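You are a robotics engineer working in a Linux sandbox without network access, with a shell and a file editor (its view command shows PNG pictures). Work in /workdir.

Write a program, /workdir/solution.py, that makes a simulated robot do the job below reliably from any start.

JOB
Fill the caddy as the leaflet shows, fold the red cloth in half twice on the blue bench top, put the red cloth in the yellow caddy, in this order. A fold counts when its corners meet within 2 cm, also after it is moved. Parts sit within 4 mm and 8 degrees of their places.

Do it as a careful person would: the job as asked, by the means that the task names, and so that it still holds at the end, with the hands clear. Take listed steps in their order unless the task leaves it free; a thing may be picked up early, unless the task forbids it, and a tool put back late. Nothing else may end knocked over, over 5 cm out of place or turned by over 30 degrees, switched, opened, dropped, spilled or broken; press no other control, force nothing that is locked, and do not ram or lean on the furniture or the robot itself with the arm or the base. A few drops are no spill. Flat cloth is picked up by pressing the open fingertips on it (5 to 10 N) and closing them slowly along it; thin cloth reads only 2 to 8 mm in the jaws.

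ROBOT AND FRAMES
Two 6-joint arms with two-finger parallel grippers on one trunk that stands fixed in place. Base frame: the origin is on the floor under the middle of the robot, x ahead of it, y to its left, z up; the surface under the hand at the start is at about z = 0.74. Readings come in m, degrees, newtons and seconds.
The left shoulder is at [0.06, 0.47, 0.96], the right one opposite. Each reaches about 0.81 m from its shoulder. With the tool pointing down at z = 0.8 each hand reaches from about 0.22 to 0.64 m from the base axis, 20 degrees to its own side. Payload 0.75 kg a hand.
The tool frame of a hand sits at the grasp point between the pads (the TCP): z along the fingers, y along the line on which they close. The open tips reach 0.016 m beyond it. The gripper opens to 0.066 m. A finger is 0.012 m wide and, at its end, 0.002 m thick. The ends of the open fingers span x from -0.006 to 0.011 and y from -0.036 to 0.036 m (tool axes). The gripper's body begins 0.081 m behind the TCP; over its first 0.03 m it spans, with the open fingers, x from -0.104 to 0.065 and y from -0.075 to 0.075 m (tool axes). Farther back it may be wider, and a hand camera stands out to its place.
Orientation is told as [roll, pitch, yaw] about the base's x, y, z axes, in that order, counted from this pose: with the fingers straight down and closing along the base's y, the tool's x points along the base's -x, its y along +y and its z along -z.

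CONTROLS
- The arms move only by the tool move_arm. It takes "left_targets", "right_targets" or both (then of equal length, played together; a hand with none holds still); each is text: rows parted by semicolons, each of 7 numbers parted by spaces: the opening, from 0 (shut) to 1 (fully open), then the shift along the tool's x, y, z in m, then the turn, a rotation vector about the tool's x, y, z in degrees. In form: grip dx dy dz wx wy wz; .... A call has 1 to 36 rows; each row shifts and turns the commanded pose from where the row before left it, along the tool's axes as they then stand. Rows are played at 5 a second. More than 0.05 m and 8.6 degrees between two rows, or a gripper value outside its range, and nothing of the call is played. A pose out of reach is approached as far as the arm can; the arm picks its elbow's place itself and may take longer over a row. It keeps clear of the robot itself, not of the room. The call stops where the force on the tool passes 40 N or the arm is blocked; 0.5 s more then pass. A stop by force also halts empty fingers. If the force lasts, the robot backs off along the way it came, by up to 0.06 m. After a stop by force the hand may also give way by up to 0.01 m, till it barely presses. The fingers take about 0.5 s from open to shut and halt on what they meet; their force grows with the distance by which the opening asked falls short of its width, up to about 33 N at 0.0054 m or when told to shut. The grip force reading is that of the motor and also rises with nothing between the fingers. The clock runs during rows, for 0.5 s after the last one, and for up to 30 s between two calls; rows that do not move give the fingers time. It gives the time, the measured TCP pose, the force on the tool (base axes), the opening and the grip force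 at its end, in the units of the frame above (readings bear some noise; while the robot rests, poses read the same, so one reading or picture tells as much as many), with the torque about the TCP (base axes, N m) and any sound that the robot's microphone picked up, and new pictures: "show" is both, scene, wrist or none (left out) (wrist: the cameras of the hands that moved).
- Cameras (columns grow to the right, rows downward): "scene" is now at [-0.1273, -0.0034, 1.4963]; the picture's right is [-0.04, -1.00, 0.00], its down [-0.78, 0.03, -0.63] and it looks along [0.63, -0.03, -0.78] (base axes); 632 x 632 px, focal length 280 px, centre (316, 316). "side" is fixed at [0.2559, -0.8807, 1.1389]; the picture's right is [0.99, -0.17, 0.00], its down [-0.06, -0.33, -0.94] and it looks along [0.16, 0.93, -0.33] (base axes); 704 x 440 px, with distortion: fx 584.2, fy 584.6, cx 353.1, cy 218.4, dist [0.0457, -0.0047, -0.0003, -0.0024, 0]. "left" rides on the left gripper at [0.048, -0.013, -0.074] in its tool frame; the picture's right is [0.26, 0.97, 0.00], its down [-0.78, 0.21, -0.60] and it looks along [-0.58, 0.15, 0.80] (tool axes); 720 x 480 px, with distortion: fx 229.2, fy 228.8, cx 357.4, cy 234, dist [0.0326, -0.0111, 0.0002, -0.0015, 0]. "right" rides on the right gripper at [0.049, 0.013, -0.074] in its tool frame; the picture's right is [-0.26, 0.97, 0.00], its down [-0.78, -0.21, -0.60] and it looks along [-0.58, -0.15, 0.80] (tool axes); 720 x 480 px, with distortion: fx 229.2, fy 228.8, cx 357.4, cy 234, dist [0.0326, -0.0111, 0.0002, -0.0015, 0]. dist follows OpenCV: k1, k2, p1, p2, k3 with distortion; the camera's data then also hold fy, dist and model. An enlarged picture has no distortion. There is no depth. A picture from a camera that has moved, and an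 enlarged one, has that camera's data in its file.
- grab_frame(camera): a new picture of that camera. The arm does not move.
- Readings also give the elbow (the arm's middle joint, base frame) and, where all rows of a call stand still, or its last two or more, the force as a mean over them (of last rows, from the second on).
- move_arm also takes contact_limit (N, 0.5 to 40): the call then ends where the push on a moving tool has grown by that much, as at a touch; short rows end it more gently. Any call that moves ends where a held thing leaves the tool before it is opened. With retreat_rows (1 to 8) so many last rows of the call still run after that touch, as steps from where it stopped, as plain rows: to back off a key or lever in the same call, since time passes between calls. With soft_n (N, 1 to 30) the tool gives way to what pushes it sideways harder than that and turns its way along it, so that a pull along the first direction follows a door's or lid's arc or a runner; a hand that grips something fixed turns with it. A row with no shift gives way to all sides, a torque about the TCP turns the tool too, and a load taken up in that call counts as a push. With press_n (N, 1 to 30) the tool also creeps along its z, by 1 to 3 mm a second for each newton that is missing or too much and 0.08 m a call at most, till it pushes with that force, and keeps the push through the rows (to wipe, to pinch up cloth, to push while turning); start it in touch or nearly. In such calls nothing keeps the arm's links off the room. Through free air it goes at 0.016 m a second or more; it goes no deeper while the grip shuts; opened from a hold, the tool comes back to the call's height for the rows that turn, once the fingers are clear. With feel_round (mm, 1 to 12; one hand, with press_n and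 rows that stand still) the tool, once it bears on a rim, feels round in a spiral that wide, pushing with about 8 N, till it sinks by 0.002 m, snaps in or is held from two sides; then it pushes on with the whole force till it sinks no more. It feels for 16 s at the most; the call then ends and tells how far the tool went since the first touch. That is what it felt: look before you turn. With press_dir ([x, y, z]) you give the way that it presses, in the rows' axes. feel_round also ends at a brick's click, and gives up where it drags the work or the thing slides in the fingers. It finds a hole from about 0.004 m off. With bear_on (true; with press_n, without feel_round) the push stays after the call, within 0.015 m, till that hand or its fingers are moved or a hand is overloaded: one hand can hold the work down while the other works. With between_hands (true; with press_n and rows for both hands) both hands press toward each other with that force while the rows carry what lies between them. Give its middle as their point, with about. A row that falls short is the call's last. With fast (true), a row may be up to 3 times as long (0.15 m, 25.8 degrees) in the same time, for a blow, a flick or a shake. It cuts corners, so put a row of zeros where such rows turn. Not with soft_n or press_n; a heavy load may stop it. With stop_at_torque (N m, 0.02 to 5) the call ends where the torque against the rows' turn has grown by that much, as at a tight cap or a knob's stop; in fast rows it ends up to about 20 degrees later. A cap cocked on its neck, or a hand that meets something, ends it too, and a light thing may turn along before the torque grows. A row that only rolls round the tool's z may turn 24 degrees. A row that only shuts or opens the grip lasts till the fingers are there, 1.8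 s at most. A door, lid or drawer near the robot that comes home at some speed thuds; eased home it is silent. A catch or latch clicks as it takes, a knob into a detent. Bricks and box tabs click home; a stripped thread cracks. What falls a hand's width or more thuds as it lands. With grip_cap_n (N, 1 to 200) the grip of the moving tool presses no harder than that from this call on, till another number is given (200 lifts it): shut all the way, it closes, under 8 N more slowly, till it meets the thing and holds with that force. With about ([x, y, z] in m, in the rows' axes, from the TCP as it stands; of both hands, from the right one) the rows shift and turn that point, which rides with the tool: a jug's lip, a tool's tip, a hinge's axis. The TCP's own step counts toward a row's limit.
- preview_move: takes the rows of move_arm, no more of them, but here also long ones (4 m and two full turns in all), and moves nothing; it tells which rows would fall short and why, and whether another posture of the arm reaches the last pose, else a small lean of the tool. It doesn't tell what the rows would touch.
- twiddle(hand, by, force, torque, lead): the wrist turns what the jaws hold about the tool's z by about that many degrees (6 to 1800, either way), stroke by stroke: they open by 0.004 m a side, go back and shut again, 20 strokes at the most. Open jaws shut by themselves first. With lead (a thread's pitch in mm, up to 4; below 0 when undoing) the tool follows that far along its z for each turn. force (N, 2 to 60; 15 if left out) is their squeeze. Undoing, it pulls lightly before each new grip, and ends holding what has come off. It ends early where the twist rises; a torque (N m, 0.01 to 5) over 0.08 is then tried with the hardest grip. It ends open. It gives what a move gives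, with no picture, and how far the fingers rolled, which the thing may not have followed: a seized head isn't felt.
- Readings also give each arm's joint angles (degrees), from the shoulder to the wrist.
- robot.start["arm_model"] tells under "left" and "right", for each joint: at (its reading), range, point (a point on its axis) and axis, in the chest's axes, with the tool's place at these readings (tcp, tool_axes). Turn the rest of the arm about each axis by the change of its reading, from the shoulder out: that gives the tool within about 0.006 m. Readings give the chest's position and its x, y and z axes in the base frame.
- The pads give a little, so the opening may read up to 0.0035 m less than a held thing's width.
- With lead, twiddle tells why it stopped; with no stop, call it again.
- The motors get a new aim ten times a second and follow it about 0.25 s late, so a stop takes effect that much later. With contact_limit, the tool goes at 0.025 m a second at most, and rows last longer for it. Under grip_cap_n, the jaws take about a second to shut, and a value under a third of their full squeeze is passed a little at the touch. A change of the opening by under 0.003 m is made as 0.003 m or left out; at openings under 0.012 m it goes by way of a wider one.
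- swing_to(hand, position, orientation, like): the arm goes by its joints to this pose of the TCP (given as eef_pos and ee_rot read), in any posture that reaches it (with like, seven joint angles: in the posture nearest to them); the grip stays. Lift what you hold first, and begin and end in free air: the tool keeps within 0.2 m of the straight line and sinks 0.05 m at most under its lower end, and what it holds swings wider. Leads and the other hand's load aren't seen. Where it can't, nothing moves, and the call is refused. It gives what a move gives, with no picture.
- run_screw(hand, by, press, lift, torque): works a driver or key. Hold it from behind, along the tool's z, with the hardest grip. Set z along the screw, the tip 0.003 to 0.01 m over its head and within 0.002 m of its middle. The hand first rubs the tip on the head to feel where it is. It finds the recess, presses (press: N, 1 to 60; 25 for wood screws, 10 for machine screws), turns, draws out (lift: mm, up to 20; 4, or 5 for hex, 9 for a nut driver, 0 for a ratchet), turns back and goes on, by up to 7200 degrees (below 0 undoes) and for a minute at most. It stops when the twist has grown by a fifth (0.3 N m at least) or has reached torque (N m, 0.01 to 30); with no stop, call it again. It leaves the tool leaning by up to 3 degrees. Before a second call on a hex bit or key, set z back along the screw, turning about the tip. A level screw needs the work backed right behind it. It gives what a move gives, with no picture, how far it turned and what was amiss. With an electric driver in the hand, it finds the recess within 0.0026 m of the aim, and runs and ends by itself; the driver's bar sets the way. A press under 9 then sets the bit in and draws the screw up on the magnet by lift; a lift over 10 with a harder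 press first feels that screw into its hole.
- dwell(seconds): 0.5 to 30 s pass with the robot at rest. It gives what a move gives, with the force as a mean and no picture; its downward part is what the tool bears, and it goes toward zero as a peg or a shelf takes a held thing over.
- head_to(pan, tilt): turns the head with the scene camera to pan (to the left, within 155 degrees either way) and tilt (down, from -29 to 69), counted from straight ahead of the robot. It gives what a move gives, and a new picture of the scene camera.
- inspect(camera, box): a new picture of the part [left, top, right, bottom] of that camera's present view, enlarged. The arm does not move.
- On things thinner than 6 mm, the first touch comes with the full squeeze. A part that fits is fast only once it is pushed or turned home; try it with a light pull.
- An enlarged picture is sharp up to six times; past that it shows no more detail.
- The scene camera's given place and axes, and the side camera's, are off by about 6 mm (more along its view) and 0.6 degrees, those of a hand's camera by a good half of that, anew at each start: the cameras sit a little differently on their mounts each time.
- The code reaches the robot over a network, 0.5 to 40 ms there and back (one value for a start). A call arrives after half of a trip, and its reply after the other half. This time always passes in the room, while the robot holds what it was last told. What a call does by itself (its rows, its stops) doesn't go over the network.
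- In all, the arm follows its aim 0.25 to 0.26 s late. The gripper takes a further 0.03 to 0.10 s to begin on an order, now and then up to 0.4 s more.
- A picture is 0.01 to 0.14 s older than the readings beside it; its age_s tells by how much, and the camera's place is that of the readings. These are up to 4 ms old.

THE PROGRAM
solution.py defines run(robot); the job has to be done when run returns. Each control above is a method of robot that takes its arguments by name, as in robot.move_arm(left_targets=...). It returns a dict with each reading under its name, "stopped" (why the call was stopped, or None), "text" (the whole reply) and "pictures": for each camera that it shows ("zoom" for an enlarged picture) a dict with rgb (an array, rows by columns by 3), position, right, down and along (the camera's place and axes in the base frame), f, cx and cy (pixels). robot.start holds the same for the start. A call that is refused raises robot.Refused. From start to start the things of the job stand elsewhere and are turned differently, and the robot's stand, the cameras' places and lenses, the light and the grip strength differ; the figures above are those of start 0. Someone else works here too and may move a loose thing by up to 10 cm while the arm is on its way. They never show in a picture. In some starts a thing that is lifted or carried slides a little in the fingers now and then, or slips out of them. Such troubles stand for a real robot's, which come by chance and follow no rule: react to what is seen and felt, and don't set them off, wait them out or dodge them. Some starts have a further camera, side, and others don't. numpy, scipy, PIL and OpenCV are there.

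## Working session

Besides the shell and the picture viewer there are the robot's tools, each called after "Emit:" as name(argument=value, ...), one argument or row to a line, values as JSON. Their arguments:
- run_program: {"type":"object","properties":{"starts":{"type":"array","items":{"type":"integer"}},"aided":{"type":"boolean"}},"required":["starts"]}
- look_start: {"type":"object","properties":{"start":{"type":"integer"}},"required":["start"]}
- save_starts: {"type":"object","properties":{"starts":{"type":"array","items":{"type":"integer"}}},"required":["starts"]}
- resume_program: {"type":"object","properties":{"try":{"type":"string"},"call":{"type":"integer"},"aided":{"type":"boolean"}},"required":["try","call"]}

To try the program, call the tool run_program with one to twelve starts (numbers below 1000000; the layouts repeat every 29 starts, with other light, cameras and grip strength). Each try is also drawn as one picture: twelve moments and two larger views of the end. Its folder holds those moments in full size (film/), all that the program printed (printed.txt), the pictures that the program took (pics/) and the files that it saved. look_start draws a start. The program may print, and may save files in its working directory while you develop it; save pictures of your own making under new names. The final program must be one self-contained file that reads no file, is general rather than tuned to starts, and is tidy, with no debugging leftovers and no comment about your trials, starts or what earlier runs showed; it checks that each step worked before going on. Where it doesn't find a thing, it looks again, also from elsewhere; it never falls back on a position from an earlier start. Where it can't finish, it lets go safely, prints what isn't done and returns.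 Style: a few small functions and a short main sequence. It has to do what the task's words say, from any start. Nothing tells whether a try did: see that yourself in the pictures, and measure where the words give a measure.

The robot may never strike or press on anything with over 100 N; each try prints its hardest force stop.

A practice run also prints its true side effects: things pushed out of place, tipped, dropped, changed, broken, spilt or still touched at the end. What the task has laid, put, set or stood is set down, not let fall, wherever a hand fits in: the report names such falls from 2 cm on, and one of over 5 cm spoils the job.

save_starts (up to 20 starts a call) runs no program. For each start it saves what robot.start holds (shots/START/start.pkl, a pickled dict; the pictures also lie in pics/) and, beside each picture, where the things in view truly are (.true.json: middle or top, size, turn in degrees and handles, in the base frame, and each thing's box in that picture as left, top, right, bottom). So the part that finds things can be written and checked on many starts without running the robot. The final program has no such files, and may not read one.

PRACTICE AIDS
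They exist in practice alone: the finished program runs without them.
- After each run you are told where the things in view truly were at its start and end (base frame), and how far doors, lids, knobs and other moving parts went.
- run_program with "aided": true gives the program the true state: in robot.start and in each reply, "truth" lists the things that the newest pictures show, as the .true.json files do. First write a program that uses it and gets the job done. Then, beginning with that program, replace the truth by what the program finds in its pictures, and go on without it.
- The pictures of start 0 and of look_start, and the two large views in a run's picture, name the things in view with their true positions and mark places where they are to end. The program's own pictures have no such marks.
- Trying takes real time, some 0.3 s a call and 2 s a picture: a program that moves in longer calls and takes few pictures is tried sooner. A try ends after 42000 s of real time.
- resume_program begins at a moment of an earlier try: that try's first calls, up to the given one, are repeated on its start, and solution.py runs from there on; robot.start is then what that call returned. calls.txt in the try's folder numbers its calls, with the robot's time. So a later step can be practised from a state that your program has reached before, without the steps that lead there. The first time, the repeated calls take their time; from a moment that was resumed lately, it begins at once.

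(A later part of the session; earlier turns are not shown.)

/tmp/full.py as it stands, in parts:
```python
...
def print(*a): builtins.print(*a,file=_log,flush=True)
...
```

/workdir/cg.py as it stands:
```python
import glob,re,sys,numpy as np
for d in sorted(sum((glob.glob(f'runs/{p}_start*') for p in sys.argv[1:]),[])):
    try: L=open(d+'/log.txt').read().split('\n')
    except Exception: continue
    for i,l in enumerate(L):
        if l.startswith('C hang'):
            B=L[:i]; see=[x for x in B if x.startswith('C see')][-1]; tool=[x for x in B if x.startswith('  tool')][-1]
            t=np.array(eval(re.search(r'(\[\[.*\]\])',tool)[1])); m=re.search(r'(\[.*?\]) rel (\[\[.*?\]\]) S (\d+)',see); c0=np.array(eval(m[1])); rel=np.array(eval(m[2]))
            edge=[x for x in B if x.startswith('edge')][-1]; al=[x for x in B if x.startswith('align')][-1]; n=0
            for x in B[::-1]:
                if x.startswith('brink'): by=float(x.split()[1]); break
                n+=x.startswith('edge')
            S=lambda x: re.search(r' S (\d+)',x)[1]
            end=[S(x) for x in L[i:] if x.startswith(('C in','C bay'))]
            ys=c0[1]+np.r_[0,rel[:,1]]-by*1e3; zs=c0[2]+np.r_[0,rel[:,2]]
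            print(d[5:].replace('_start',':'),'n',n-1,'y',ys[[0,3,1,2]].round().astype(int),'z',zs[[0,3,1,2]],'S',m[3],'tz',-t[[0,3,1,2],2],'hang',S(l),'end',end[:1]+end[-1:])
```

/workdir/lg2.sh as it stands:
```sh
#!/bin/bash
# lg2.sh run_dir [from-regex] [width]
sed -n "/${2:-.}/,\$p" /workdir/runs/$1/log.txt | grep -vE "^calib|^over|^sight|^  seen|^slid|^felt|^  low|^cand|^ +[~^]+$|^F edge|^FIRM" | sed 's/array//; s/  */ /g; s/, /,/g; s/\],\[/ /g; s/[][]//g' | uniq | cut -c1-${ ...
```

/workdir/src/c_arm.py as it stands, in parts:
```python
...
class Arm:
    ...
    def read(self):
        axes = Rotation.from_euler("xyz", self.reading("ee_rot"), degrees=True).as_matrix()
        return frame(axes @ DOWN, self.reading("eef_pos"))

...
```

Emit:
run_program(
  starts=[10,8,19,26,20,28,0,1,3,6,9,11],
  aided=true,
)

```text
start 10: the program ran to its end; ended at 800 s after 675 calls; force stops 0; side effects: none; picture: runs/110_start10/film.png
truly, at the start (base frame, m): red capped bottle middle [0.289, -0.432, 0.782], turned -123.0 degrees; green capped bottle middle [0.248, -0.049, 0.782], turned 91.0 degrees; blue capped bottle middle [0.25, -0.113, 0.782], turned 57.0 degrees; purple capped bottle middle [0.268, -0.302, 0.782], turned 114.0 degrees; small spirit bottle middle [0.303, -0.028, 0.785], turned 63.0 degrees; thermometer case middle [0.599, -0.004, 0.807], turned -94.0 degrees; black labelling marker middle [0.602, 0.044, 0.807], turned -94.0 degrees; red cloth middle [0.41, 0.204, 0.741], its own corners [[0.246, 0.395, 0.741], [0.266, 0.012, 0.742], [0.565, 0.019, 0.741], [0.545, 0.401, 0.741]], 100% lying open; blue bench top top [0.56, 0.105, 0.74], turned -90.0 degrees; yellow caddy top [0.455, -0.172, 0.745], turned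 -90.0 degrees; yellow caddy middle [0.455, -0.2, 0.757], turned -90.0 degrees; pen stand middle [0.601, 0.02, 0.755], turned -94.0 degrees
truly, at the end (base frame, m): red capped bottle middle [0.379, -0.317, 0.787], turned -90.0 degrees; green capped bottle middle [0.426, -0.313, 0.787], turned 55.0 degrees; blue capped bottle middle [0.473, -0.307, 0.787], turned 23.0 degrees; purple capped bottle middle [0.519, -0.302, 0.787], turned 95.0 degrees; small spirit bottle middle [0.556, -0.299, 0.789], turned -42.0 degrees; thermometer case middle [0.584, -0.279, 0.807], turned -95.0 degrees; black labelling marker middle [0.588, -0.314, 0.807], turned -141.0 degrees; red cloth middle [0.478, -0.164, 0.755], its own corners [[0.543, -0.075, 0.75], [0.534, -0.076, 0.746], [0.547, -0.074, 0.746], [0.538, -0.079, 0.749]], 25% lying open; blue bench top top [0.56, 0.105, 0.74], turned -90.0 degrees; yellow caddy top [0.465, -0.179, 0.745], turned -85.0 degrees; blue cool pack middle [0.31, -0.905, 0.748], turned -6.0 degrees

start 8: the program ran to its end; ended at 866 s after 712 calls; force stops 0; side effects: none; picture: runs/110_start8/film.png
truly, at the start (base frame, m): red capped bottle middle [0.301, -0.214, 0.782], turned -134.0 degrees; green capped bottle middle [0.348, 0.022, 0.782], turned -23.0 degrees; blue capped bottle middle [0.331, -0.366, 0.782], turned 43.0 degrees; purple capped bottle middle [0.292, -0.295, 0.782], turned -166.0 degrees; small spirit bottle middle [0.321, -0.09, 0.785], turned 96.0 degrees; thermometer case middle [0.649, 0.074, 0.807], turned -92.0 degrees; black labelling marker middle [0.65, 0.122, 0.807], turned -92.0 degrees; red cloth middle [0.459, 0.298, 0.741], its own corners [[0.291, 0.485, 0.741],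 [0.32, 0.103, 0.742], [0.618, 0.117, 0.741], [0.589, 0.498, 0.741]], 100% lying open; blue bench top top [0.61, 0.155, 0.74], turned -90.0 degrees; yellow caddy top [0.575, -0.189, 0.745], turned -130.0 degrees; pen stand middle [0.65, 0.098, 0.755], turned -92.0 degrees; yellow caddy middle [0.557, -0.21, 0.757], turned -130.0 degrees
truly, at the end (base frame, m): red capped bottle middle [0.432, -0.227, 0.787], turned -112.0 degrees; green capped bottle middle [0.47, -0.253, 0.787], turned -46.0 degrees; blue capped bottle middle [0.508, -0.279, 0.787], turned 39.0 degrees; purple capped bottle middle [0.548, -0.306, 0.787], turned -168.0 degrees; small spirit bottle middle [0.579, -0.327, 0.789], turned 62.0 degrees; thermometer case middle [0.614, -0.329, 0.807], turned -113.0 degrees; black labelling marker middle [0.593, -0.358, 0.808], turned -153.0 degrees; red cloth middle [0.602, -0.183, 0.753], its own corners [[0.711, -0.152, 0.75], [0.695, -0.142, 0.746], [0.711, -0.152, 0.746], [0.712, -0.149, 0.749]], 27% lying open; blue bench top top [0.61, 0.155, 0.74], turned -90.0 degrees; yellow caddy top [0.585, -0.176, 0.745], turned -124.0 degrees; blue cool pack middle [0.36, -0.855, 0.748], turned -6.0 degrees

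start 19: the program ran to its end; ended at 742 s after 620 calls; force stops 0; side effects: none; picture: runs/110_start19/film.png
truly, at the start (base frame, m): red capped bottle middle [0.289, -0.35, 0.782], turned 92.0 degrees; green capped bottle middle [0.371, -0.133, 0.782], turned 115.0 degrees; blue capped bottle middle [0.24, -0.276, 0.782], turned -91.0 degrees; purple capped bottle middle [0.265, -0.432, 0.782], turned -9.0 degrees; small spirit bottle middle [0.232, -0.227, 0.785], turned -100.0 degrees; thermometer case middle [0.604, -0.099, 0.807], turned -100.0 degrees; black labelling marker middle [0.612, -0.052, 0.807], turned -100.0 degrees; red cloth middle [0.418, 0.088, 0.741], its own corners [[0.254, 0.279, 0.741], [0.274, -0.103, 0.742], [0.573, -0.097, 0.741], [0.553, 0.285, 0.741]], 100% lying open; blue bench top top [0.56, 0.005, 0.74], turned -90.0 degrees; yellow caddy top [0.509, -0.32, 0.745], turned -172.0 degrees; yellow caddy middle [0.481, -0.324, 0.757], turned -172.0 degrees; pen stand middle [0.608, -0.076, 0.755], turned -100.0 degrees; leaflet middle [0.769, 0.062, 0.873], turned -94.0 degrees
truly, at the end (base frame, m): red capped bottle middle [0.367, -0.238, 0.787], turned 114.0 degrees; green capped bottle middle [0.373, -0.284, 0.787], turned 90.0 degrees; blue capped bottle middle [0.38, -0.331, 0.787], turned -122.0 degrees; purple capped bottle middle [0.385, -0.377, 0.787], turned -23.0 degrees; small spirit bottle middle [0.39, -0.414, 0.789], turned -126.0 degrees; thermometer case middle [0.413, -0.442, 0.807], turned -83.0 degrees; black labelling marker middle [0.377, -0.446, 0.807], turned -138.0 degrees; red cloth middle [0.503, -0.32, 0.754], its own corners [[0.593, -0.387, 0.752], [0.592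, -0.376, 0.746], [0.591, -0.39, 0.747], [0.592, -0.384, 0.75]], 26% lying open; blue bench top top [0.56, 0.005, 0.74], turned -90.0 degrees; yellow caddy top [0.507, -0.319, 0.745], turned -172.0 degrees

start 26: the program ran to its end; ended at 765 s after 633 calls; force stops 0; side effects: none; picture: runs/110_start26/film.png
truly, at the start (base frame, m): red capped bottle middle [0.277, -0.309, 0.782], turned 68.0 degrees; green capped bottle middle [0.304, -0.063, 0.782], turned 6.0 degrees; blue capped bottle middle [0.363, -0.399, 0.782], turned 19.0 degrees; purple capped bottle middle [0.257, -0.128, 0.782], turned -160.0 degrees; small spirit bottle middle [0.481, -0.031, 0.785], turned 89.0 degrees; thermometer case middle [0.607, -0.023, 0.807], turned -87.0 degrees; black labelling marker middle [0.605, 0.024, 0.807], turned -87.0 degrees; red cloth middle [0.414, 0.266, 0.741], its own corners [[0.259, 0.464, 0.741], [0.261, 0.082, 0.742], [0.56, 0.074, 0.741], [0.558, 0.456, 0.741]], 100% lying open; blue bench top top [0.56, 0.105, 0.74], turned -90.0 degrees; yellow caddy top [0.445, -0.22, 0.745], turned 0.0 degrees; yellow caddy middle [0.473, -0.22, 0.757], turned 0.0 degrees; pen stand middle [0.606, 0.001, 0.755], turned -87.0 degrees
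truly, at the end (base frame, m): red capped bottle middle [0.564, -0.323, 0.787], turned 49.0 degrees; green capped bottle middle [0.565, -0.275, 0.787], turned -37.0 degrees; blue capped bottle middle [0.566, -0.229, 0.787], turned 38.0 degrees; purple capped bottle middle [0.567, -0.181, 0.787], turned 168.0 degrees; small spirit bottle middle [0.568, -0.145, 0.789], turned 66.0 degrees; thermometer case middle [0.551, -0.113, 0.807], turned -36.0 degrees; black labelling marker middle [0.586, -0.114, 0.807], turned -141.0 degrees; red cloth middle [0.438, -0.213, 0.757], its own corners [[0.361, -0.131, 0.751], [0.354, -0.146, 0.746], [0.359, -0.131, 0.748], [0.364, -0.137, 0.749]], 24% lying open; blue bench top top [0.56, 0.105, 0.74], turned -90.0 degrees; yellow caddy top [0.438, -0.22, 0.745], turned -1.0 degrees; blue cool pack middle [0.31, -0.905, 0.748], turned -6.0 degrees

start 20: the program ran to its end; ended at 786 s after 676 calls; force stops 0; side effects: none; picture: runs/110_start20/film.png
truly, at the start (base frame, m): red capped bottle middle [0.25, -0.37, 0.782], turned -162.0 degrees; green capped bottle middle [0.357, -0.086, 0.782], turned -113.0 degrees; blue capped bottle middle [0.317, -0.362, 0.782], turned -67.0 degrees; purple capped bottle middle [0.346, -0.226, 0.782], turned -123.0 degrees; small spirit bottle middle [0.342, -0.148, 0.785], turned -35.0 degrees; thermometer case middle [0.61, -0.069, 0.807], turned -84.0 degrees; black labelling marker middle [0.606, -0.021, 0.807], turned -84.0 degrees; red cloth middle [0.397, 0.171, 0.741], its own corners [[0.242, 0.369, 0.741], [0.245, -0.014, 0.742], [0.543, -0.021, 0.741], [0.541, 0.361, 0.741]], 100% lying open; blue bench top top [0.56, 0.055, 0.74], turned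 -90.0 degrees; yellow caddy top [0.567, -0.257, 0.745], turned 178.0 degrees; yellow caddy middle [0.539, -0.256, 0.757], turned 178.0 degrees; pen stand middle [0.608, -0.045, 0.755], turned -84.0 degrees
truly, at the end (base frame, m): red capped bottle middle [0.456, -0.156, 0.787], turned -144.0 degrees; green capped bottle middle [0.445, -0.211, 0.803], turned -127.0 degrees; blue capped bottle middle [0.448, -0.25, 0.787], turned -59.0 degrees; purple capped bottle middle [0.445, -0.297, 0.787], turned -146.0 degrees; small spirit bottle middle [0.442, -0.335, 0.789], turned -68.0 degrees; thermometer case middle [0.457, -0.366, 0.807], turned -106.0 degrees; black labelling marker middle [0.422, -0.363, 0.807], turned -106.0 degrees; red cloth middle [0.583, -0.277, 0.753], its own corners [[0.662, -0.359, 0.752], [0.659, -0.347, 0.746], [0.656, -0.359, 0.747], [0.658, -0.353, 0.75]], 26% lying open; blue bench top top [0.56, 0.055, 0.74], turned -90.0 degrees; yellow caddy top [0.576, -0.265, 0.745], turned 176.0 degrees

start 28: the program ran to its end; ended at 737 s after 614 calls; force stops 0; side effects: none; picture: runs/110_start28/film.png
truly, at the start (base frame, m): red capped bottle middle [0.336, -0.406, 0.782], turned -97.0 degrees; green capped bottle middle [0.446, -0.541, 0.782], turned -136.0 degrees; blue capped bottle middle [0.352, -0.308, 0.782], turned -153.0 degrees; purple capped bottle middle [0.453, -0.121, 0.782], turned -34.0 degrees; small spirit bottle middle [0.337, -0.247, 0.785], turned 89.0 degrees; thermometer case middle [0.589, -0.17, 0.807], turned -99.0 degrees; black labelling marker middle [0.596, -0.122, 0.807], turned -99.0 degrees; red cloth middle [0.419, 0.154, 0.741], its own corners [[0.247,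 0.337, 0.741], [0.284, -0.044, 0.742], [0.582, -0.024, 0.741], [0.545, 0.356, 0.741]], 100% lying open; blue bench top top [0.56, 0.005, 0.74], turned -90.0 degrees; yellow caddy top [0.593, -0.339, 0.745], turned -178.0 degrees; pen stand middle [0.593, -0.146, 0.755], turned -99.0 degrees; yellow caddy middle [0.565, -0.34, 0.757], turned -178.0 degrees; leaflet middle [0.758, 0.078, 0.873], turned -88.0 degrees
truly, at the end (base frame, m): red capped bottle middle [0.481, -0.241, 0.787], turned -71.0 degrees; green capped bottle middle [0.478, -0.286, 0.787], turned -117.0 degrees; blue capped bottle middle [0.474, -0.334, 0.787], turned -165.0 degrees; purple capped bottle middle [0.471, -0.381, 0.787], turned -76.0 degrees; small spirit bottle middle [0.469, -0.417, 0.789], turned 54.0 degrees; thermometer case middle [0.486, -0.45, 0.807], turned -127.0 degrees; black labelling marker middle [0.45, -0.448, 0.808], turned -127.0 degrees; red cloth middle [0.604, -0.359, 0.753], its own corners [[0.68, -0.441, 0.751], [0.681, -0.427, 0.746], [0.677, -0.441, 0.748], [0.678, -0.437, 0.75]], 26% lying open; blue bench top top [0.56, 0.005, 0.74], turned -90.0 degrees; yellow caddy top [0.602, -0.346, 0.745], turned 177.0 degrees

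start 0: the program ran to its end; ended at 733 s after 659 calls; force stops 0; side effects: none; picture: runs/110_start0/film.png
truly, at the start (base frame, m): red capped bottle middle [0.466, -0.406, 0.782], turned 95.0 degrees; green capped bottle middle [0.276, -0.023, 0.782], turned 20.0 degrees; blue capped bottle middle [0.278, -0.134, 0.782], turned -75.0 degrees; purple capped bottle middle [0.255, -0.233, 0.782], turned -173.0 degrees; small spirit bottle middle [0.432, -0.023, 0.785], turned -126.0 degrees; thermometer case middle [0.602, 0.0, 0.807], turned -98.0 degrees; black labelling marker middle [0.609, 0.048, 0.807], turned -98.0 degrees; red cloth middle [0.384, 0.258, 0.741], its own corners [[0.206, 0.435, 0.741], [0.256, 0.056, 0.742], [0.553, 0.086, 0.741], [0.503, 0.464, 0.741]], 100% lying open; blue bench top top [0.56, 0.105, 0.74], turned -90.0 degrees; yellow caddy top [0.455, -0.172, 0.745], turned -90.0 degrees; yellow caddy middle [0.455, -0.2, 0.757], turned -90.0 degrees; pen stand middle [0.606, 0.024, 0.755], turned -98.0 degrees
truly, at the end (base frame, m): red capped bottle middle [0.368, -0.312, 0.787], turned 117.0 degrees; green capped bottle middle [0.415, -0.309, 0.787], turned -7.0 degrees; blue capped bottle middle [0.461, -0.307, 0.787], turned -111.0 degrees; purple capped bottle middle [0.508, -0.303, 0.787], turned 161.0 degrees; small spirit bottle middle [0.546, -0.3, 0.789], turned -112.0 degrees; thermometer case middle [0.574, -0.281, 0.807], turned -100.0 degrees; black labelling marker middle [0.577, -0.316, 0.807], turned -143.0 degrees; red cloth middle [0.463, -0.178, 0.757], its own corners [[0.531, -0.093, 0.752], [0.529, -0.094, 0.746], [0.539, -0.089, 0.747], [0.526, -0.093, 0.749]], 25%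 lying open; blue bench top top [0.56, 0.105, 0.74], turned -90.0 degrees; yellow caddy top [0.459, -0.178, 0.745], turned -87.0 degrees; blue cool pack middle [0.31, -0.905, 0.748], turned -6.0 degrees

start 1: the program ran to its end; ended at 959 s after 798 calls; force stops 0; side effects: none; picture: runs/110_start1/film.png
truly, at the start (base frame, m): red capped bottle middle [0.308, -0.314, 0.782], turned -110.0 degrees; green capped bottle middle [0.263, -0.097, 0.782], turned -115.0 degrees; blue capped bottle middle [0.271, -0.213, 0.782], turned -103.0 degrees; purple capped bottle middle [0.295, -0.425, 0.782], turned 11.0 degrees; small spirit bottle middle [0.258, -0.034, 0.785], turned 154.0 degrees; thermometer case middle [0.597, 0.004, 0.807], turned -104.0 degrees; black labelling marker middle [0.609, 0.05, 0.807], turned -104.0 degrees; red cloth middle [0.398, 0.266, 0.741], its own corners [[0.214, 0.437, 0.741], [0.277, 0.059, 0.742], [0.573, 0.1, 0.741], [0.51, 0.477, 0.741]], 100% lying open; blue bench top top [0.56, 0.105, 0.74], turned -90.0 degrees; yellow caddy top [0.537, -0.219, 0.745], turned -163.0 degrees; yellow caddy middle [0.51, -0.227, 0.757], turned -163.0 degrees; pen stand middle [0.603, 0.027, 0.755], turned -104.0 degrees
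truly, at the end (base frame, m): red capped bottle middle [0.387, -0.161, 0.787], turned -101.0 degrees; green capped bottle middle [0.4, -0.206, 0.787], turned -133.0 degrees; blue capped bottle middle [0.413, -0.252, 0.787], turned -122.0 degrees; purple capped bottle middle [0.427, -0.297, 0.787], turned 19.0 degrees; small spirit bottle middle [0.438, -0.333, 0.789], turned 102.0 degrees; thermometer case middle [0.462, -0.357, 0.807], turned -127.0 degrees; black labelling marker middle [0.428, -0.366, 0.807], turned -163.0 degrees; red cloth middle [0.552, -0.231, 0.754], its own corners [[0.645, -0.288, 0.751], [0.65, -0.265, 0.746], [0.652, -0.284, 0.747], [0.643, -0.277, 0.749]], 25% lying open; blue bench top top [0.56, 0.105, 0.74], turned -90.0 degrees; yellow caddy top [0.537, -0.221, 0.745], turned -164.0 degrees; blue cool pack middle [0.31, -0.905, 0.748], turned -6.0 degrees

start 3: the program ran to its end; ended at 757 s after 657 calls; force stops 0; side effects: none; picture: runs/110_start3/film.png
truly, at the start (base frame, m): red capped bottle middle [0.372, -0.017, 0.782], turned 168.0 degrees; green capped bottle middle [0.303, -0.345, 0.782], turned -119.0 degrees; blue capped bottle middle [0.289, -0.28, 0.782], turned -164.0 degrees; purple capped bottle middle [0.263, -0.203, 0.782], turned 40.0 degrees; small spirit bottle middle [0.327, -0.192, 0.785], turned 102.0 degrees; thermometer case middle [0.637, 0.043, 0.807], turned -56.0 degrees; black labelling marker middle [0.61, 0.083, 0.807], turned -56.0 degrees; red cloth middle [0.385, 0.236, 0.741], its own corners [[0.221, 0.427, 0.741], [0.241, 0.045, 0.742], [0.539, 0.051, 0.741], [0.52, 0.432, 0.741]], 100% lying open; blue bench top top [0.56, 0.105, 0.74], turned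 -90.0 degrees; yellow caddy top [0.55, -0.272, 0.745], turned 125.0 degrees; yellow caddy middle [0.534, -0.249, 0.757], turned 125.0 degrees
truly, at the end (base frame, m): red capped bottle middle [0.577, -0.11, 0.787], turned 112.0 degrees; green capped bottle middle [0.537, -0.134, 0.787], turned -148.0 degrees; blue capped bottle middle [0.496, -0.157, 0.787], turned 149.0 degrees; purple capped bottle middle [0.456, -0.182, 0.787], turned 15.0 degrees; small spirit bottle middle [0.423, -0.201, 0.789], turned 87.0 degrees; thermometer case middle [0.407, -0.232, 0.807], turned -100.0 degrees; black labelling marker middle [0.388, -0.201, 0.808], turned -91.0 degrees; red cloth middle [0.544, -0.275, 0.753], its own corners [[0.519, -0.378, 0.761], [0.534, -0.367, 0.746], [0.522, -0.383, 0.761], [0.527, -0.379, 0.761]], 26% lying open; blue bench top top [0.56, 0.105, 0.74], turned -90.0 degrees; yellow caddy top [0.557, -0.27, 0.745], turned 121.0 degrees; blue cool pack middle [0.31, -0.905, 0.748], turned -6.0 degrees

start 6: the program ran to its end; ended at 692 s after 609 calls; force stops 0; side effects: none; picture: runs/110_start6/film.png
truly, at the start (base frame, m): red capped bottle middle [0.347, -0.332, 0.782], turned 48.0 degrees; green capped bottle middle [0.399, -0.254, 0.782], turned -22.0 degrees; blue capped bottle middle [0.354, -0.482, 0.782], turned -89.0 degrees; purple capped bottle middle [0.318, -0.593, 0.782], turned -29.0 degrees; small spirit bottle middle [0.311, -0.209, 0.785], turned -120.0 degrees; thermometer case middle [0.661, -0.174, 0.807], turned -106.0 degrees; black labelling marker middle [0.674, -0.128, 0.807], turned -106.0 degrees; red cloth middle [0.455, 0.02, 0.741], its own corners [[0.285, 0.205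, 0.741], [0.318, -0.176, 0.742], [0.616, -0.159, 0.741], [0.583, 0.221, 0.741]], 100% lying open; blue bench top top [0.61, -0.095, 0.74], turned -90.0 degrees; yellow caddy top [0.574, -0.518, 0.745], turned 119.0 degrees; yellow caddy middle [0.56, -0.494, 0.757], turned 119.0 degrees; pen stand middle [0.667, -0.151, 0.755], turned -106.0 degrees
truly, at the end (base frame, m): red capped bottle middle [0.61, -0.361, 0.787], turned -18.0 degrees; green capped bottle middle [0.567, -0.38, 0.787], turned -66.0 degrees; blue capped bottle middle [0.524, -0.399, 0.787], turned -97.0 degrees; purple capped bottle middle [0.481, -0.418, 0.787], turned -11.0 degrees; small spirit bottle middle [0.448, -0.434, 0.789], turned -177.0 degrees; thermometer case middle [0.426, -0.464, 0.807], turned -122.0 degrees; black labelling marker middle [0.413, -0.431, 0.807], turned -99.0 degrees; red cloth middle [0.571, -0.523, 0.751], its own corners [[0.524, -0.625, 0.751], [0.544, -0.628, 0.746], [0.53, -0.632, 0.747], [0.532, -0.624, 0.749]], 28% lying open; blue bench top top [0.61, -0.095, 0.74], turned -90.0 degrees; yellow caddy top [0.572, -0.518, 0.745], turned 115.0 degrees

start 9: the program ran to its end; ended at 811 s after 687 calls; force stops 0; side effects: none; picture: runs/110_start9/film.png
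truly, at the start (base frame, m): red capped bottle middle [0.308, -0.341, 0.782], turned 22.0 degrees; green capped bottle middle [0.327, -0.114, 0.782], turned 60.0 degrees; blue capped bottle middle [0.295, -0.469, 0.782], turned -121.0 degrees; purple capped bottle middle [0.396, -0.117, 0.782], turned -16.0 degrees; small spirit bottle middle [0.231, -0.137, 0.785], turned 102.0 degrees; thermometer case middle [0.635, -0.163, 0.807], turned -106.0 degrees; black labelling marker middle [0.648, -0.116, 0.807], turned -106.0 degrees; red cloth middle [0.41, 0.104, 0.741], its own corners [[0.246, 0.295, 0.741], [0.266, -0.088, 0.742], [0.565, -0.081, 0.741], [0.545, 0.301, 0.741]], 100% lying open; blue bench top top [0.56, 0.005, 0.74], turned -90.0 degrees; yellow caddy top [0.524, -0.359, 0.745], turned 179.0 degrees; yellow caddy middle [0.496, -0.358, 0.757], turned 179.0 degrees
truly, at the end (base frame, m): red capped bottle middle [0.408, -0.259, 0.787], turned 16.0 degrees; green capped bottle middle [0.405, -0.305, 0.787], turned 33.0 degrees; blue capped bottle middle [0.401, -0.354, 0.787], turned -106.0 degrees; purple capped bottle middle [0.398, -0.401, 0.787], turned -52.0 degrees; small spirit bottle middle [0.397, -0.438, 0.789], turned 52.0 degrees; thermometer case middle [0.413, -0.468, 0.807], turned -83.0 degrees; black labelling marker middle [0.378, -0.466, 0.807], turned -139.0 degrees; red cloth middle [0.53, -0.37, 0.753], its own corners [[0.609, -0.452, 0.751], [0.608, -0.442, 0.746], [0.605, -0.451, 0.747], [0.606, -0.449, 0.75]], 26% lying open; blue bench top top [0.56, 0.005, 0.74], turned -90.0 degrees; yellow caddy top [0.529, -0.366, 0.745], turned 177.0 degrees

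start 11: the program ran to its end; ended at 725 s after 645 calls; force stops 0; side effects: none; picture: runs/110_start11/film.png
truly, at the start (base frame, m): red capped bottle middle [0.441, -0.057, 0.782], turned 107.0 degrees; green capped bottle middle [0.527, -0.088, 0.782], turned 82.0 degrees; blue capped bottle middle [0.259, -0.264, 0.782], turned -56.0 degrees; purple capped bottle middle [0.278, -0.095, 0.782], turned -170.0 degrees; small spirit bottle middle [0.366, -0.072, 0.785], turned -2.0 degrees; thermometer case middle [0.599, -0.008, 0.807], turned -98.0 degrees; black labelling marker middle [0.605, 0.039, 0.807], turned -98.0 degrees; red cloth middle [0.384, 0.208, 0.741], its own corners [[0.218, 0.397, 0.741], [0.242, 0.015, 0.742], [0.54, 0.025, 0.741], [0.517, 0.406, 0.741]], 100% lying open; blue bench top top [0.56, 0.105, 0.74], turned -90.0 degrees; yellow caddy top [0.481, -0.325, 0.745], turned 110.0 degrees; yellow caddy middle [0.471, -0.299, 0.757], turned 110.0 degrees; pen stand middle [0.602, 0.015, 0.755], turned -98.0 degrees
truly, at the end (base frame, m): red capped bottle middle [0.532, -0.171, 0.787], turned 129.0 degrees; green capped bottle middle [0.486, -0.186, 0.787], turned 107.0 degrees; blue capped bottle middle [0.443, -0.199, 0.787], turned -13.0 degrees; purple capped bottle middle [0.398, -0.214, 0.787], turned 173.0 degrees; small spirit bottle middle [0.362, -0.226, 0.789], turned -15.0 degrees; thermometer case middle [0.339, -0.251, 0.807], turned -111.0 degrees; black labelling marker middle [0.328, -0.219, 0.808], turned -125.0 degrees; red cloth middle [0.475, -0.319, 0.754], its own corners [[0.422, -0.417, 0.752], [0.431, -0.418, 0.746], [0.418, -0.416, 0.748], [0.428, -0.414, 0.75]],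 26% lying open; blue bench top top [0.56, 0.105, 0.74], turned -90.0 degrees; yellow caddy top [0.477, -0.323, 0.745], turned 108.0 degrees; blue cool pack middle [0.31, -0.905, 0.748], turned -6.0 degrees
```

```bash
cd /workdir && python3 sm.py 110; python3 cg.py 110 | sed 's/  */ /g; s/\[ /[/g'
```

```text
0 L0 %re+ ~th1 ~ma0 FILL@350 {388.4 stopped in row 10 (right hand): th} Q-1/1 f1:12/10 d[0,6] f2:14 2h turn:13 hang:13 laid:13 in:13 bay:13 2h bay:14 The job is done.
1 L1 ~th2 ~ma1 FILL@362 {407.8 stopped in row 10 (left hand): the} Q9/8 Q7/6 f1:14/14 d[-6,-1] f2:17 5h turn:16 <cloth doesn't slide to the bench's edge> bay:15 hang:19 laid:19 in:18 bay:18 4h bay:24 The job is done.
3 L3 %re+ ~th1 {257.7 stopped in row 6 (right hand): the} <ped in row 6 (right hand): the held thing left> {275.0 stopped in row 6 (right hand): the} <ped in row 6 (right hand): the held thing left> ~ma3 FILL@395 {418.6 stopped in row 10 (right hand): th} {420.6 stopped in row 1 (left hand): the } Q11/13 f1:14/11 d[-3,0] f2:14 2h turn:16 hang:31 laid:32 in:26 bay:26 2h bay:25 The job is done.
6 L6 ~th1 ~ma1 FILL@335 Q2/8 f1:16/14 d[-9,-7] f2:24 1h turn:24 hang:23 laid:23 in:22 bay:22 2h bay:21 The job is done.
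8 L8 ~th0 ~ma3 FILL@342 {388.8 stopped in row 10 (left hand): the} Q-8/-1 f1:12/16 d[3,-8] f2:17 2h turn:16 hang:20 laid:19 in:15 bay:15 8h Stopped, because the caddy doesn't slide to its place
9 L9 %re+ ~ma2 FILL@319 {343.2 stopped in row 10 (left hand): the} Q-5/0 f1:13/13 d[-1,-6] f2:16 6h turn:15 hang:18 laid:16 in:12 bay:12 3h bay:11 The job is done.
10 L10 ~th1 %th+ ~ma2 FILL@362 {385.9 stopped in row 10 (right hand): th} Q5/3 f1:11/10 d[-1,6] f2:13 3h turn:14 hang:12 laid:16 in:16 bay:16 2h bay:13 The job is done.
11 L11 ~th2 ~ma1 FILL@368 Q2/3 f1:13/14 d[1,1] f2:13 2h turn:12 hang:15 laid:15 in:14 bay:14 2h bay:13 The job is done.
19 L19 ~ma1 FILL@316 {340.9 stopped in row 10 (left hand): the} {341.8 stopped in row 1 (left hand): the } Q-5/2 f1:12/11 d[1,0] f2:11 3h turn:12 hang:14 laid:13 in:10 bay:10 4h bay:14 The job is done.
20 L20 ~th1 ~ma1 FILL@349 Q-7/-8 f1:13/12 d[2,1] f2:12 3h turn:11 hang:16 laid:17 in:13 bay:13 3h bay:14 The job is done.
26 L26 %bl+ %re+ %sp+ ~th1 %th+ ~ma2 %ma- %ma+ FILL@443 {481.9 stopped in row 8 (left hand): the } Q0/3 f1:13/12 d[-2,-4] f2:15 1h turn:14 hang:15 laid:17 in:16 bay:16 1h bay:17 The job is done.
28 L28 {186.7 stopped in row 7 (right hand): the} <ped in row 7 (right hand): the held thing left> FILL@308 {331.6 stopped in row 1 (left hand): the } Q1/8 f1:12/12 d[-1,-2] f2:13 3h turn:12 hang:15 laid:12 in:14 bay:14 4h bay:15 The job is done.
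110:0 n 1 y [19 12 13 23] z [10 4 -8 -8] S 19 tz [29 25 22 33] hang 13 end ['13', '14']
110:1 n 5 y [27 19 15 29] z [5 3 -1 -3] S 15 tz [52 46 42 54] hang 19 end ['18', '24']
110:10 n 3 y [22 18 20 28] z [5 4 -8 -8] S 16 tz [45 40 37 46] hang 12 end ['16', '13']
110:11 n 1 y [24 20 16 26] z [8 5 -4 -7] S 15 tz [33 29 26 32] hang 15 end ['14', '13']
110:19 n 1 y [29 24 19 27] z [3 1 -9 -12] S 16 tz [34 31 22 29] hang 14 end ['10', '14']
110:20 n 1 y [27 22 18 29] z [4 3 -9 -10] S 16 tz [41 34 27 36] hang 16 end ['13', '14']
110:26 n 3 y [25 20 12 24] z [4 3 -1 -3] S 14 tz [39 34 30 38] hang 15 end ['16', '17']
110:28 n 1 y [31 26 18 29] z [2 1 -8 -10] S 16 tz [46 42 35 43] hang 15 end ['14', '15']
110:3 n 1 y [32 23 18 29] z [3 1 -9 -11] S 21 tz [46 45 17 48] hang 31 end ['26', '25']
110:6 n 2 y [26 19 8 21] z [-1 0 -3 -7] S 22 tz [34 33 27 37] hang 23 end ['22', '21']
110:8 n 1 y [35 32 21 30] z [-1 -1 -3 -4] S 16 tz [45 46 27 42] hang 20 end ['15', '15']
110:9 n 1 y [23 19 8 18] z [-2 -3 -7 -13] S 16 tz [37 31 21 28] hang 18 end ['12', '11']
```

```bash
cd /workdir && cat > st.py <<'E'
import glob,re,sys,numpy as np
# corners relative to FR, in the packet's frame (u: toward the open end, v: toward the open long side), through the stages
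for d in sorted(sum((glob.glob(f'runs/{p}_start*') for p in sys.argv[1:]),[]),key=lambda d:(d[:8],int(d.split('start')[1]))):
    L=open(d+'/log.txt').read().split('\n'); out=[]; last=None; yaw=0; prev=None
    def show(tag,l,ang):
        m=re.search(r'(\[.*?\]) rel (\[\[.*?\]\]) S (\d+)',l); c=np.r_[[[0,0,0]],eval(m[2])].astype(float); c-=c[2]
        u=np.array([np.cos(ang),np.sin(ang),0]); v=np.array([-u[1],u[0],0])
        return f"{tag}{m[3]}:"+' '.join(f"{c[i]@u:.0f},{c[i]@v:.0f}" for i in (1,0,3))
    ang=0
    for i,l in enumerate(L):
        if l.startswith('C '): last=l
        if l.startswith('  seen'): ang=np.radians(float(l.split()[-1]))
        if l.startswith('caddy '): yaw=np.radians(float(re.search(r'\] (\S+) off',l)[1]))
        if l.startswith('SAVE fold '): out.append(show('f',last,ang-np.pi/2))
        if l.startswith('brink') and out: out.append(show('| t',last,ang+np.pi/2))
        if l.startswith('C in'): out.append(show('| i',last,yaw+np.pi/2))
        if l.startswith('C bay') and 'SAVE put_away' in ''.join(L[:i]): out.append(show('| e',last,yaw+np.pi/2))
    print(d[5:].replace('_start',':'),*out)
E
python3 st.py 103 110
```

```text
103:5 f11:-6,5 -3,2 -7,8 | t11:-6,5 -4,2 -7,7 | i10:-10,1 -1,2 -3,4 | e13:-13,3 -0,2 -2,4
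103:8
103:10
103:13 f10:-3,2 -2,-5 -7,-2 | t10:-4,1 -4,-6 -7,-3 | i14:-10,0 0,-4 -3,-3 | e16:-9,0 -0,-4 -4,-4
103:19 f38:-15,-28 -21,-10 -27,8 | t36:-12,-28 -22,-13 -28,4 | i39:-9,-26 -21,-12 -30,5 | e33:-16,-20 -24,-10 -32,7
103:20 f11:-9,2 -2,2 -6,1 | t9:-8,3 -3,4 -6,2 | i21:-1,-4 -14,10 -14,9 | e27:-1,-2 -22,13 -21,11
103:21 f14:-11,1 -1,6 -9,5 | t13:-11,3 -0,5 -7,4 | i16:-10,3 2,11 -4,6 | e15:-9,-1 -0,10 -4,3
103:22 f9:-9,1 -4,-3 -8,-1 | t9:-9,1 -4,-2 -8,-1 | i9:-8,3 -2,3 -7,0 | e8:-7,3 -3,4 -7,1
103:23 f9:-7,-5 -3,2 -6,-1 | t9:-7,-4 -4,2 -5,-2 | i12:-6,-0 4,1 -2,-3 | e12:-5,-1 5,-0 -1,-4
103:24 f14:-13,3 -3,-0 -10,2 | t13:-13,5 -2,0 -10,2 | i16:-14,4 0,1 -5,0 | e16:-15,5 -2,2 -6,1
103:26 f28:-7,19 -9,17 -18,21 | t27:-7,19 -9,14 -18,20 | i28:-13,16 -9,14 -20,19 | e28:-15,16 -11,15 -21,18
103:28 f10:-4,-0 -2,-8 -3,-5 | t12:-4,-1 -3,-11 -2,-7 | i8:-4,-2 -0,-1 -0,-5 | e7:-2,-3 0,-1 0,-7
110:0 f14:-11,-2 -8,-4 -14,-0 | t13:-10,-2 -7,-4 -13,-1 | i13:-11,-5 -8,-4 -13,-3 | e14:-10,-4 -8,-4 -13,-3
110:1 f17:-15,-3 -1,-9 -10,-5 | t16:-14,-1 -2,-8 -11,-5 | i18:-16,2 -0,-6 -8,-7 | e24:-19,3 2,-8 -9,-7
110:3 f14:-12,-1 -2,-6 -10,-1 | t16:-11,-1 -1,-11 -10,-4 | i26:-14,-8 1,-9 -6,-2 | e25:-19,-8 -0,-6 -6,-1
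110:6 f24:-15,0 4,-13 -4,-4 | t24:-14,1 4,-12 -3,-5 | i22:-15,2 3,-9 -4,-6 | e21:-14,2 2,-9 -5,-6
110:8 f17:-10,-10 5,-5 1,1 | t16:-10,-10 4,-4 1,1 | i15:-11,-7 2,0 -1,3
110:9 f16:-13,-1 2,-1 -3,-1 | t15:-14,1 0,1 -4,0 | i12:-10,3 1,4 -2,1 | e11:-9,3 1,4 -2,1
110:10 f13:-9,-4 -9,-3 -13,-3 | t14:-8,-3 -8,-5 -13,-4 | i16:-13,-0 -2,-1 -9,-4 | e13:-13,-1 -4,-1 -9,-4
110:11 f13:-12,4 -4,4 -10,4 | t12:-12,4 -5,1 -10,3 | i14:-13,7 -3,2 -10,2 | e13:-12,6 -3,2 -10,1
110:19 f11:-10,-4 -3,-2 -7,1 | t12:-11,-4 -3,-1 -8,-1 | i10:-9,-1 -1,1 -5,1 | e14:-14,3 -3,2 -6,2
110:20 f12:-12,-3 -5,0 -10,-0 | t11:-11,-2 -5,-0 -9,-2 | i13:-11,0 0,4 -5,0 | e14:-12,2 -0,6 -6,2
110:26 f15:-12,2 1,0 -5,-1 | t14:-13,3 -0,-2 -5,-1 | i16:-14,4 0,-2 -6,-5 | e17:-15,5 0,-2 -6,-5
110:28 f13:-13,-2 -1,-3 -7,-1 | t12:-12,-2 -2,-3 -7,-2 | i14:-12,0 1,-0 -3,0 | e15:-14,3 -0,3 -4,1
```

```bash
cd /workdir && ./lg2.sh 110_start20 'SAVE laid' 150 | grep -E "^(haul|caddy|wall|seated gr)"; echo; ./lg2.sh 110_start8 'SAVE laid' 110 | grep -E "^(haul |caddy|STOP|TEXT)"; echo; ./lg2.sh 110_start1 'SAVE turned' 150 | grep -E "^(edge|C see|brink|the cloth)" | head -20
```

```text
haul 1.06 15 -0.037 0.122 0.029 0. 0.  0.485 -0.312 90
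wall r t 713.9  0.359 -0.04 0.767  1.3 -0.4 -1.6 0.2 -0.2 0.2 F -0.6,-1.5,7.1 gap 0.0037 31.8
hauled r t 723.5  0.36 -0.349 0.77  -1.8 -0.9 1.5 -0.2 1.2 -2.7 F -8.9,-3.9,-3.0 gap 0.0046 32.2
caddy  0.488 -0.336 81.0 off plan  4. -24. -9. seen  0. -1. 1. 0,0,0,0 1,0,0,0 9,-7,-16,19 0,1,0,0 1,1,0,0 2,0,0,0 2,0,0,0
haul 0.24 17 -0.083 0.122 0.029 -180. 0.  0.545 -0.254 178
wall r t 740.3  0.355 -0.399 0.768 -0.1 1.7 -1.4 -0.1 0.2 0.1 F 0.4,-0.2,6.8 gap 0.0037 32.2
hauled r t 751.2  0.622 -0.38 0.769 -0.9 -1.4 0.3 0.1 0.6 -2.1 F -20.9,-2.6,-0.5 gap 0.0056 32.1
caddy  0.573 -0.244 166.0 off plan  28. 10. -12. seen -0. 1. 0. 0,0,0,0 0,0,0,0 9,7,-16,21 -1,-1,0,0 0,0,0,0 0,0,0,0 0,0,0,0
haul 0.18 8 -0.043 0.122 0.029 -180. 0.  0.545 -0.254 178
wall r t 768.6  0.582 -0.371 0.765 -2.5 0.7 -4.3 -0.5 0.5 0.  F -10.8,-2.2,1.6 gap 0.0037 31.7
hauled r t 773.4  0.585 -0.382 0.772  2. -4.5 3.5 0. 0.2 -0.9 F -16.3,-3.5,-2.5 gap 0.0037 31.9
caddy  0.554 -0.261 176.0 off plan  9. -7. -2. seen -1. 1. 0. 0,-1,0,0 1,-1,0,0 7,7,-16,18 -1,-1,0,0 1,0,0,0 1,0,0,0 1,-1,0,0
seated green 0.2 (( 6.2,7.5,-15.5),33,18)

haul 1.09 10 -0.037 0.122 0.029 0. 0.  0.444 -0.273 -16
caddy  0.451 -0.272 -11.0 off plan 8. 1. 5. seen  3. -2. 0. 0,1,0,0 0,0,0,0 -1,-2,0,0 0,-1,0,0 0,1,0,0 -1,1,0,
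haul 0.75 14 -0.128 -0.077 0.029 90. 0.  0.512 -0.203 -97
caddy  0.541 -0.177 -81.0 off plan 29. 26. 16. seen  2. -0. 0. 0,-1,0,0 -1,-1,0,0 -1,0,0,0 -2,0,0,0 -1,-1,0,0 
haul 0.27 12 -0.043 -0.122 0.029 -180. 0.  0.55 -0.208 -130
caddy  0.571 -0.183 -118.0 off plan 21. 25. 12. seen  0. -0. 0. 0,0,0,0 0,0,0,0 0,1,0,0 0,0,0,0 0,0,0,0 -1,0,0
haul 0.5 5 -0.043 -0.122 0.029 -180. 0.  0.55 -0.208 -130
caddy  0.568 -0.19  -119.0 off plan 18. 18. 11. seen -0. 0. -0. 1,0,0,0 1,0,0,0 0,0,0,0 0,-1,0,0 0,0,0,0 0,0,0
haul 0.41 5 -0.043 -0.122 0.029 -180. 0.  0.55 -0.208 -130
caddy  0.567 -0.192 -121.0 off plan 17. 16. 9. seen -0. 0. -0. 0,0,0,0 1,0,0,0 0,0,0,0 0,-1,0,0 0,0,0,0 0,0,0,
haul 0.36 5 -0.043 -0.122 0.029 -180. 0.  0.55 -0.208 -130
caddy  0.564 -0.193 -122.0 off plan 14. 15. 8. seen 1. 1. 0. -1,-1,0,0 -1,-1,0,0 -1,1,0,0 -1,0,0,0 -2,0,0,0 -1
haul 0.33 5 -0.043 -0.122 0.029 -180. 0.  0.55 -0.208 -130
caddy  0.565 -0.193 -123.0 off plan 15. 15. 7. seen -0. -0. 0. 0,0,0,0 0,0,0,0 1,2,0,0 0,2,0,0 0,1,0,0 -1,0,0,
haul 0.32 5 -0.043 -0.122 0.029 -180. 0.  0.55 -0.208 -130
caddy  0.562 -0.197 -124.0 off plan 12. 11. 6. seen  0. -0. -0. 0,0,0,0 1,0,0,0 0,0,0,0 -1,0,0,0 0,1,0,0 0,0,0

C see 709.3 336,543,7 rel -6,-13,-6 -8,1,-5 -2,-9,-3 S 16 pairs 10 14 0.772 0.27 
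brink 0.7187
C see 733.6 336,543,7 rel -6,-13,-6 -8,1,-5 -2,-9,-3 S 16 pairs 10 14 0.772 0.27 
edge  -10.5 -210.8 6.1 0.187
C see 749.7 339,744,6 rel -6,-12,-6 -7,2,-7 -2,-8,-2 S 15 pairs 8 14 0.772 0.27 
edge -5.4 -5.2 0.2 0.187
C see 762.8 336,745,5 rel -6,-12,-5 -7,2,-7 -2,-9,-2 S 14 pairs 9 14 0.772 0.27 
edge -8.1 -5.1 0.6 0.187
C see 776.2 338,745,5 rel -5,-12,-5 -7,2,-7 -2,-8,-2 S 14 pairs 8 14 0.772 0.27 
edge -5.7 -4.6 0.5 0.187
C see 789.4 334,742,6 rel -6,-11,-5 -7,3,-5 -2,-8,-2 S 14 pairs 8 14 0.772 0.27 
edge -10.4 -7.3 0.4 0.187
the cloth doesn't slide to the bench's edge; trying again
C see 806.7 339,746,5 rel -6,-12,-6 -7,2,-8 -2,-8,-2 S 15 pairs 8 14 0.772 0.27 
C see 807.8 339,746,5 rel -6,-12,-6 -7,2,-8 -2,-8,-2 S 15 pairs 8 14 0.772 0.27 
edge -4.4 -3.7 -0.3 0.187
C see 845.4 265,-72,11 rel -7,-16,-5 -6,0,-4 1,-8,-2 S 18 pairs 8 16 0.777 0.25 
C see 958.5 636,-298,11 rel 5,23,-5 7,4,-4 -2,11,-2 S 24 pairs 11 19 0.776 0.25 
```

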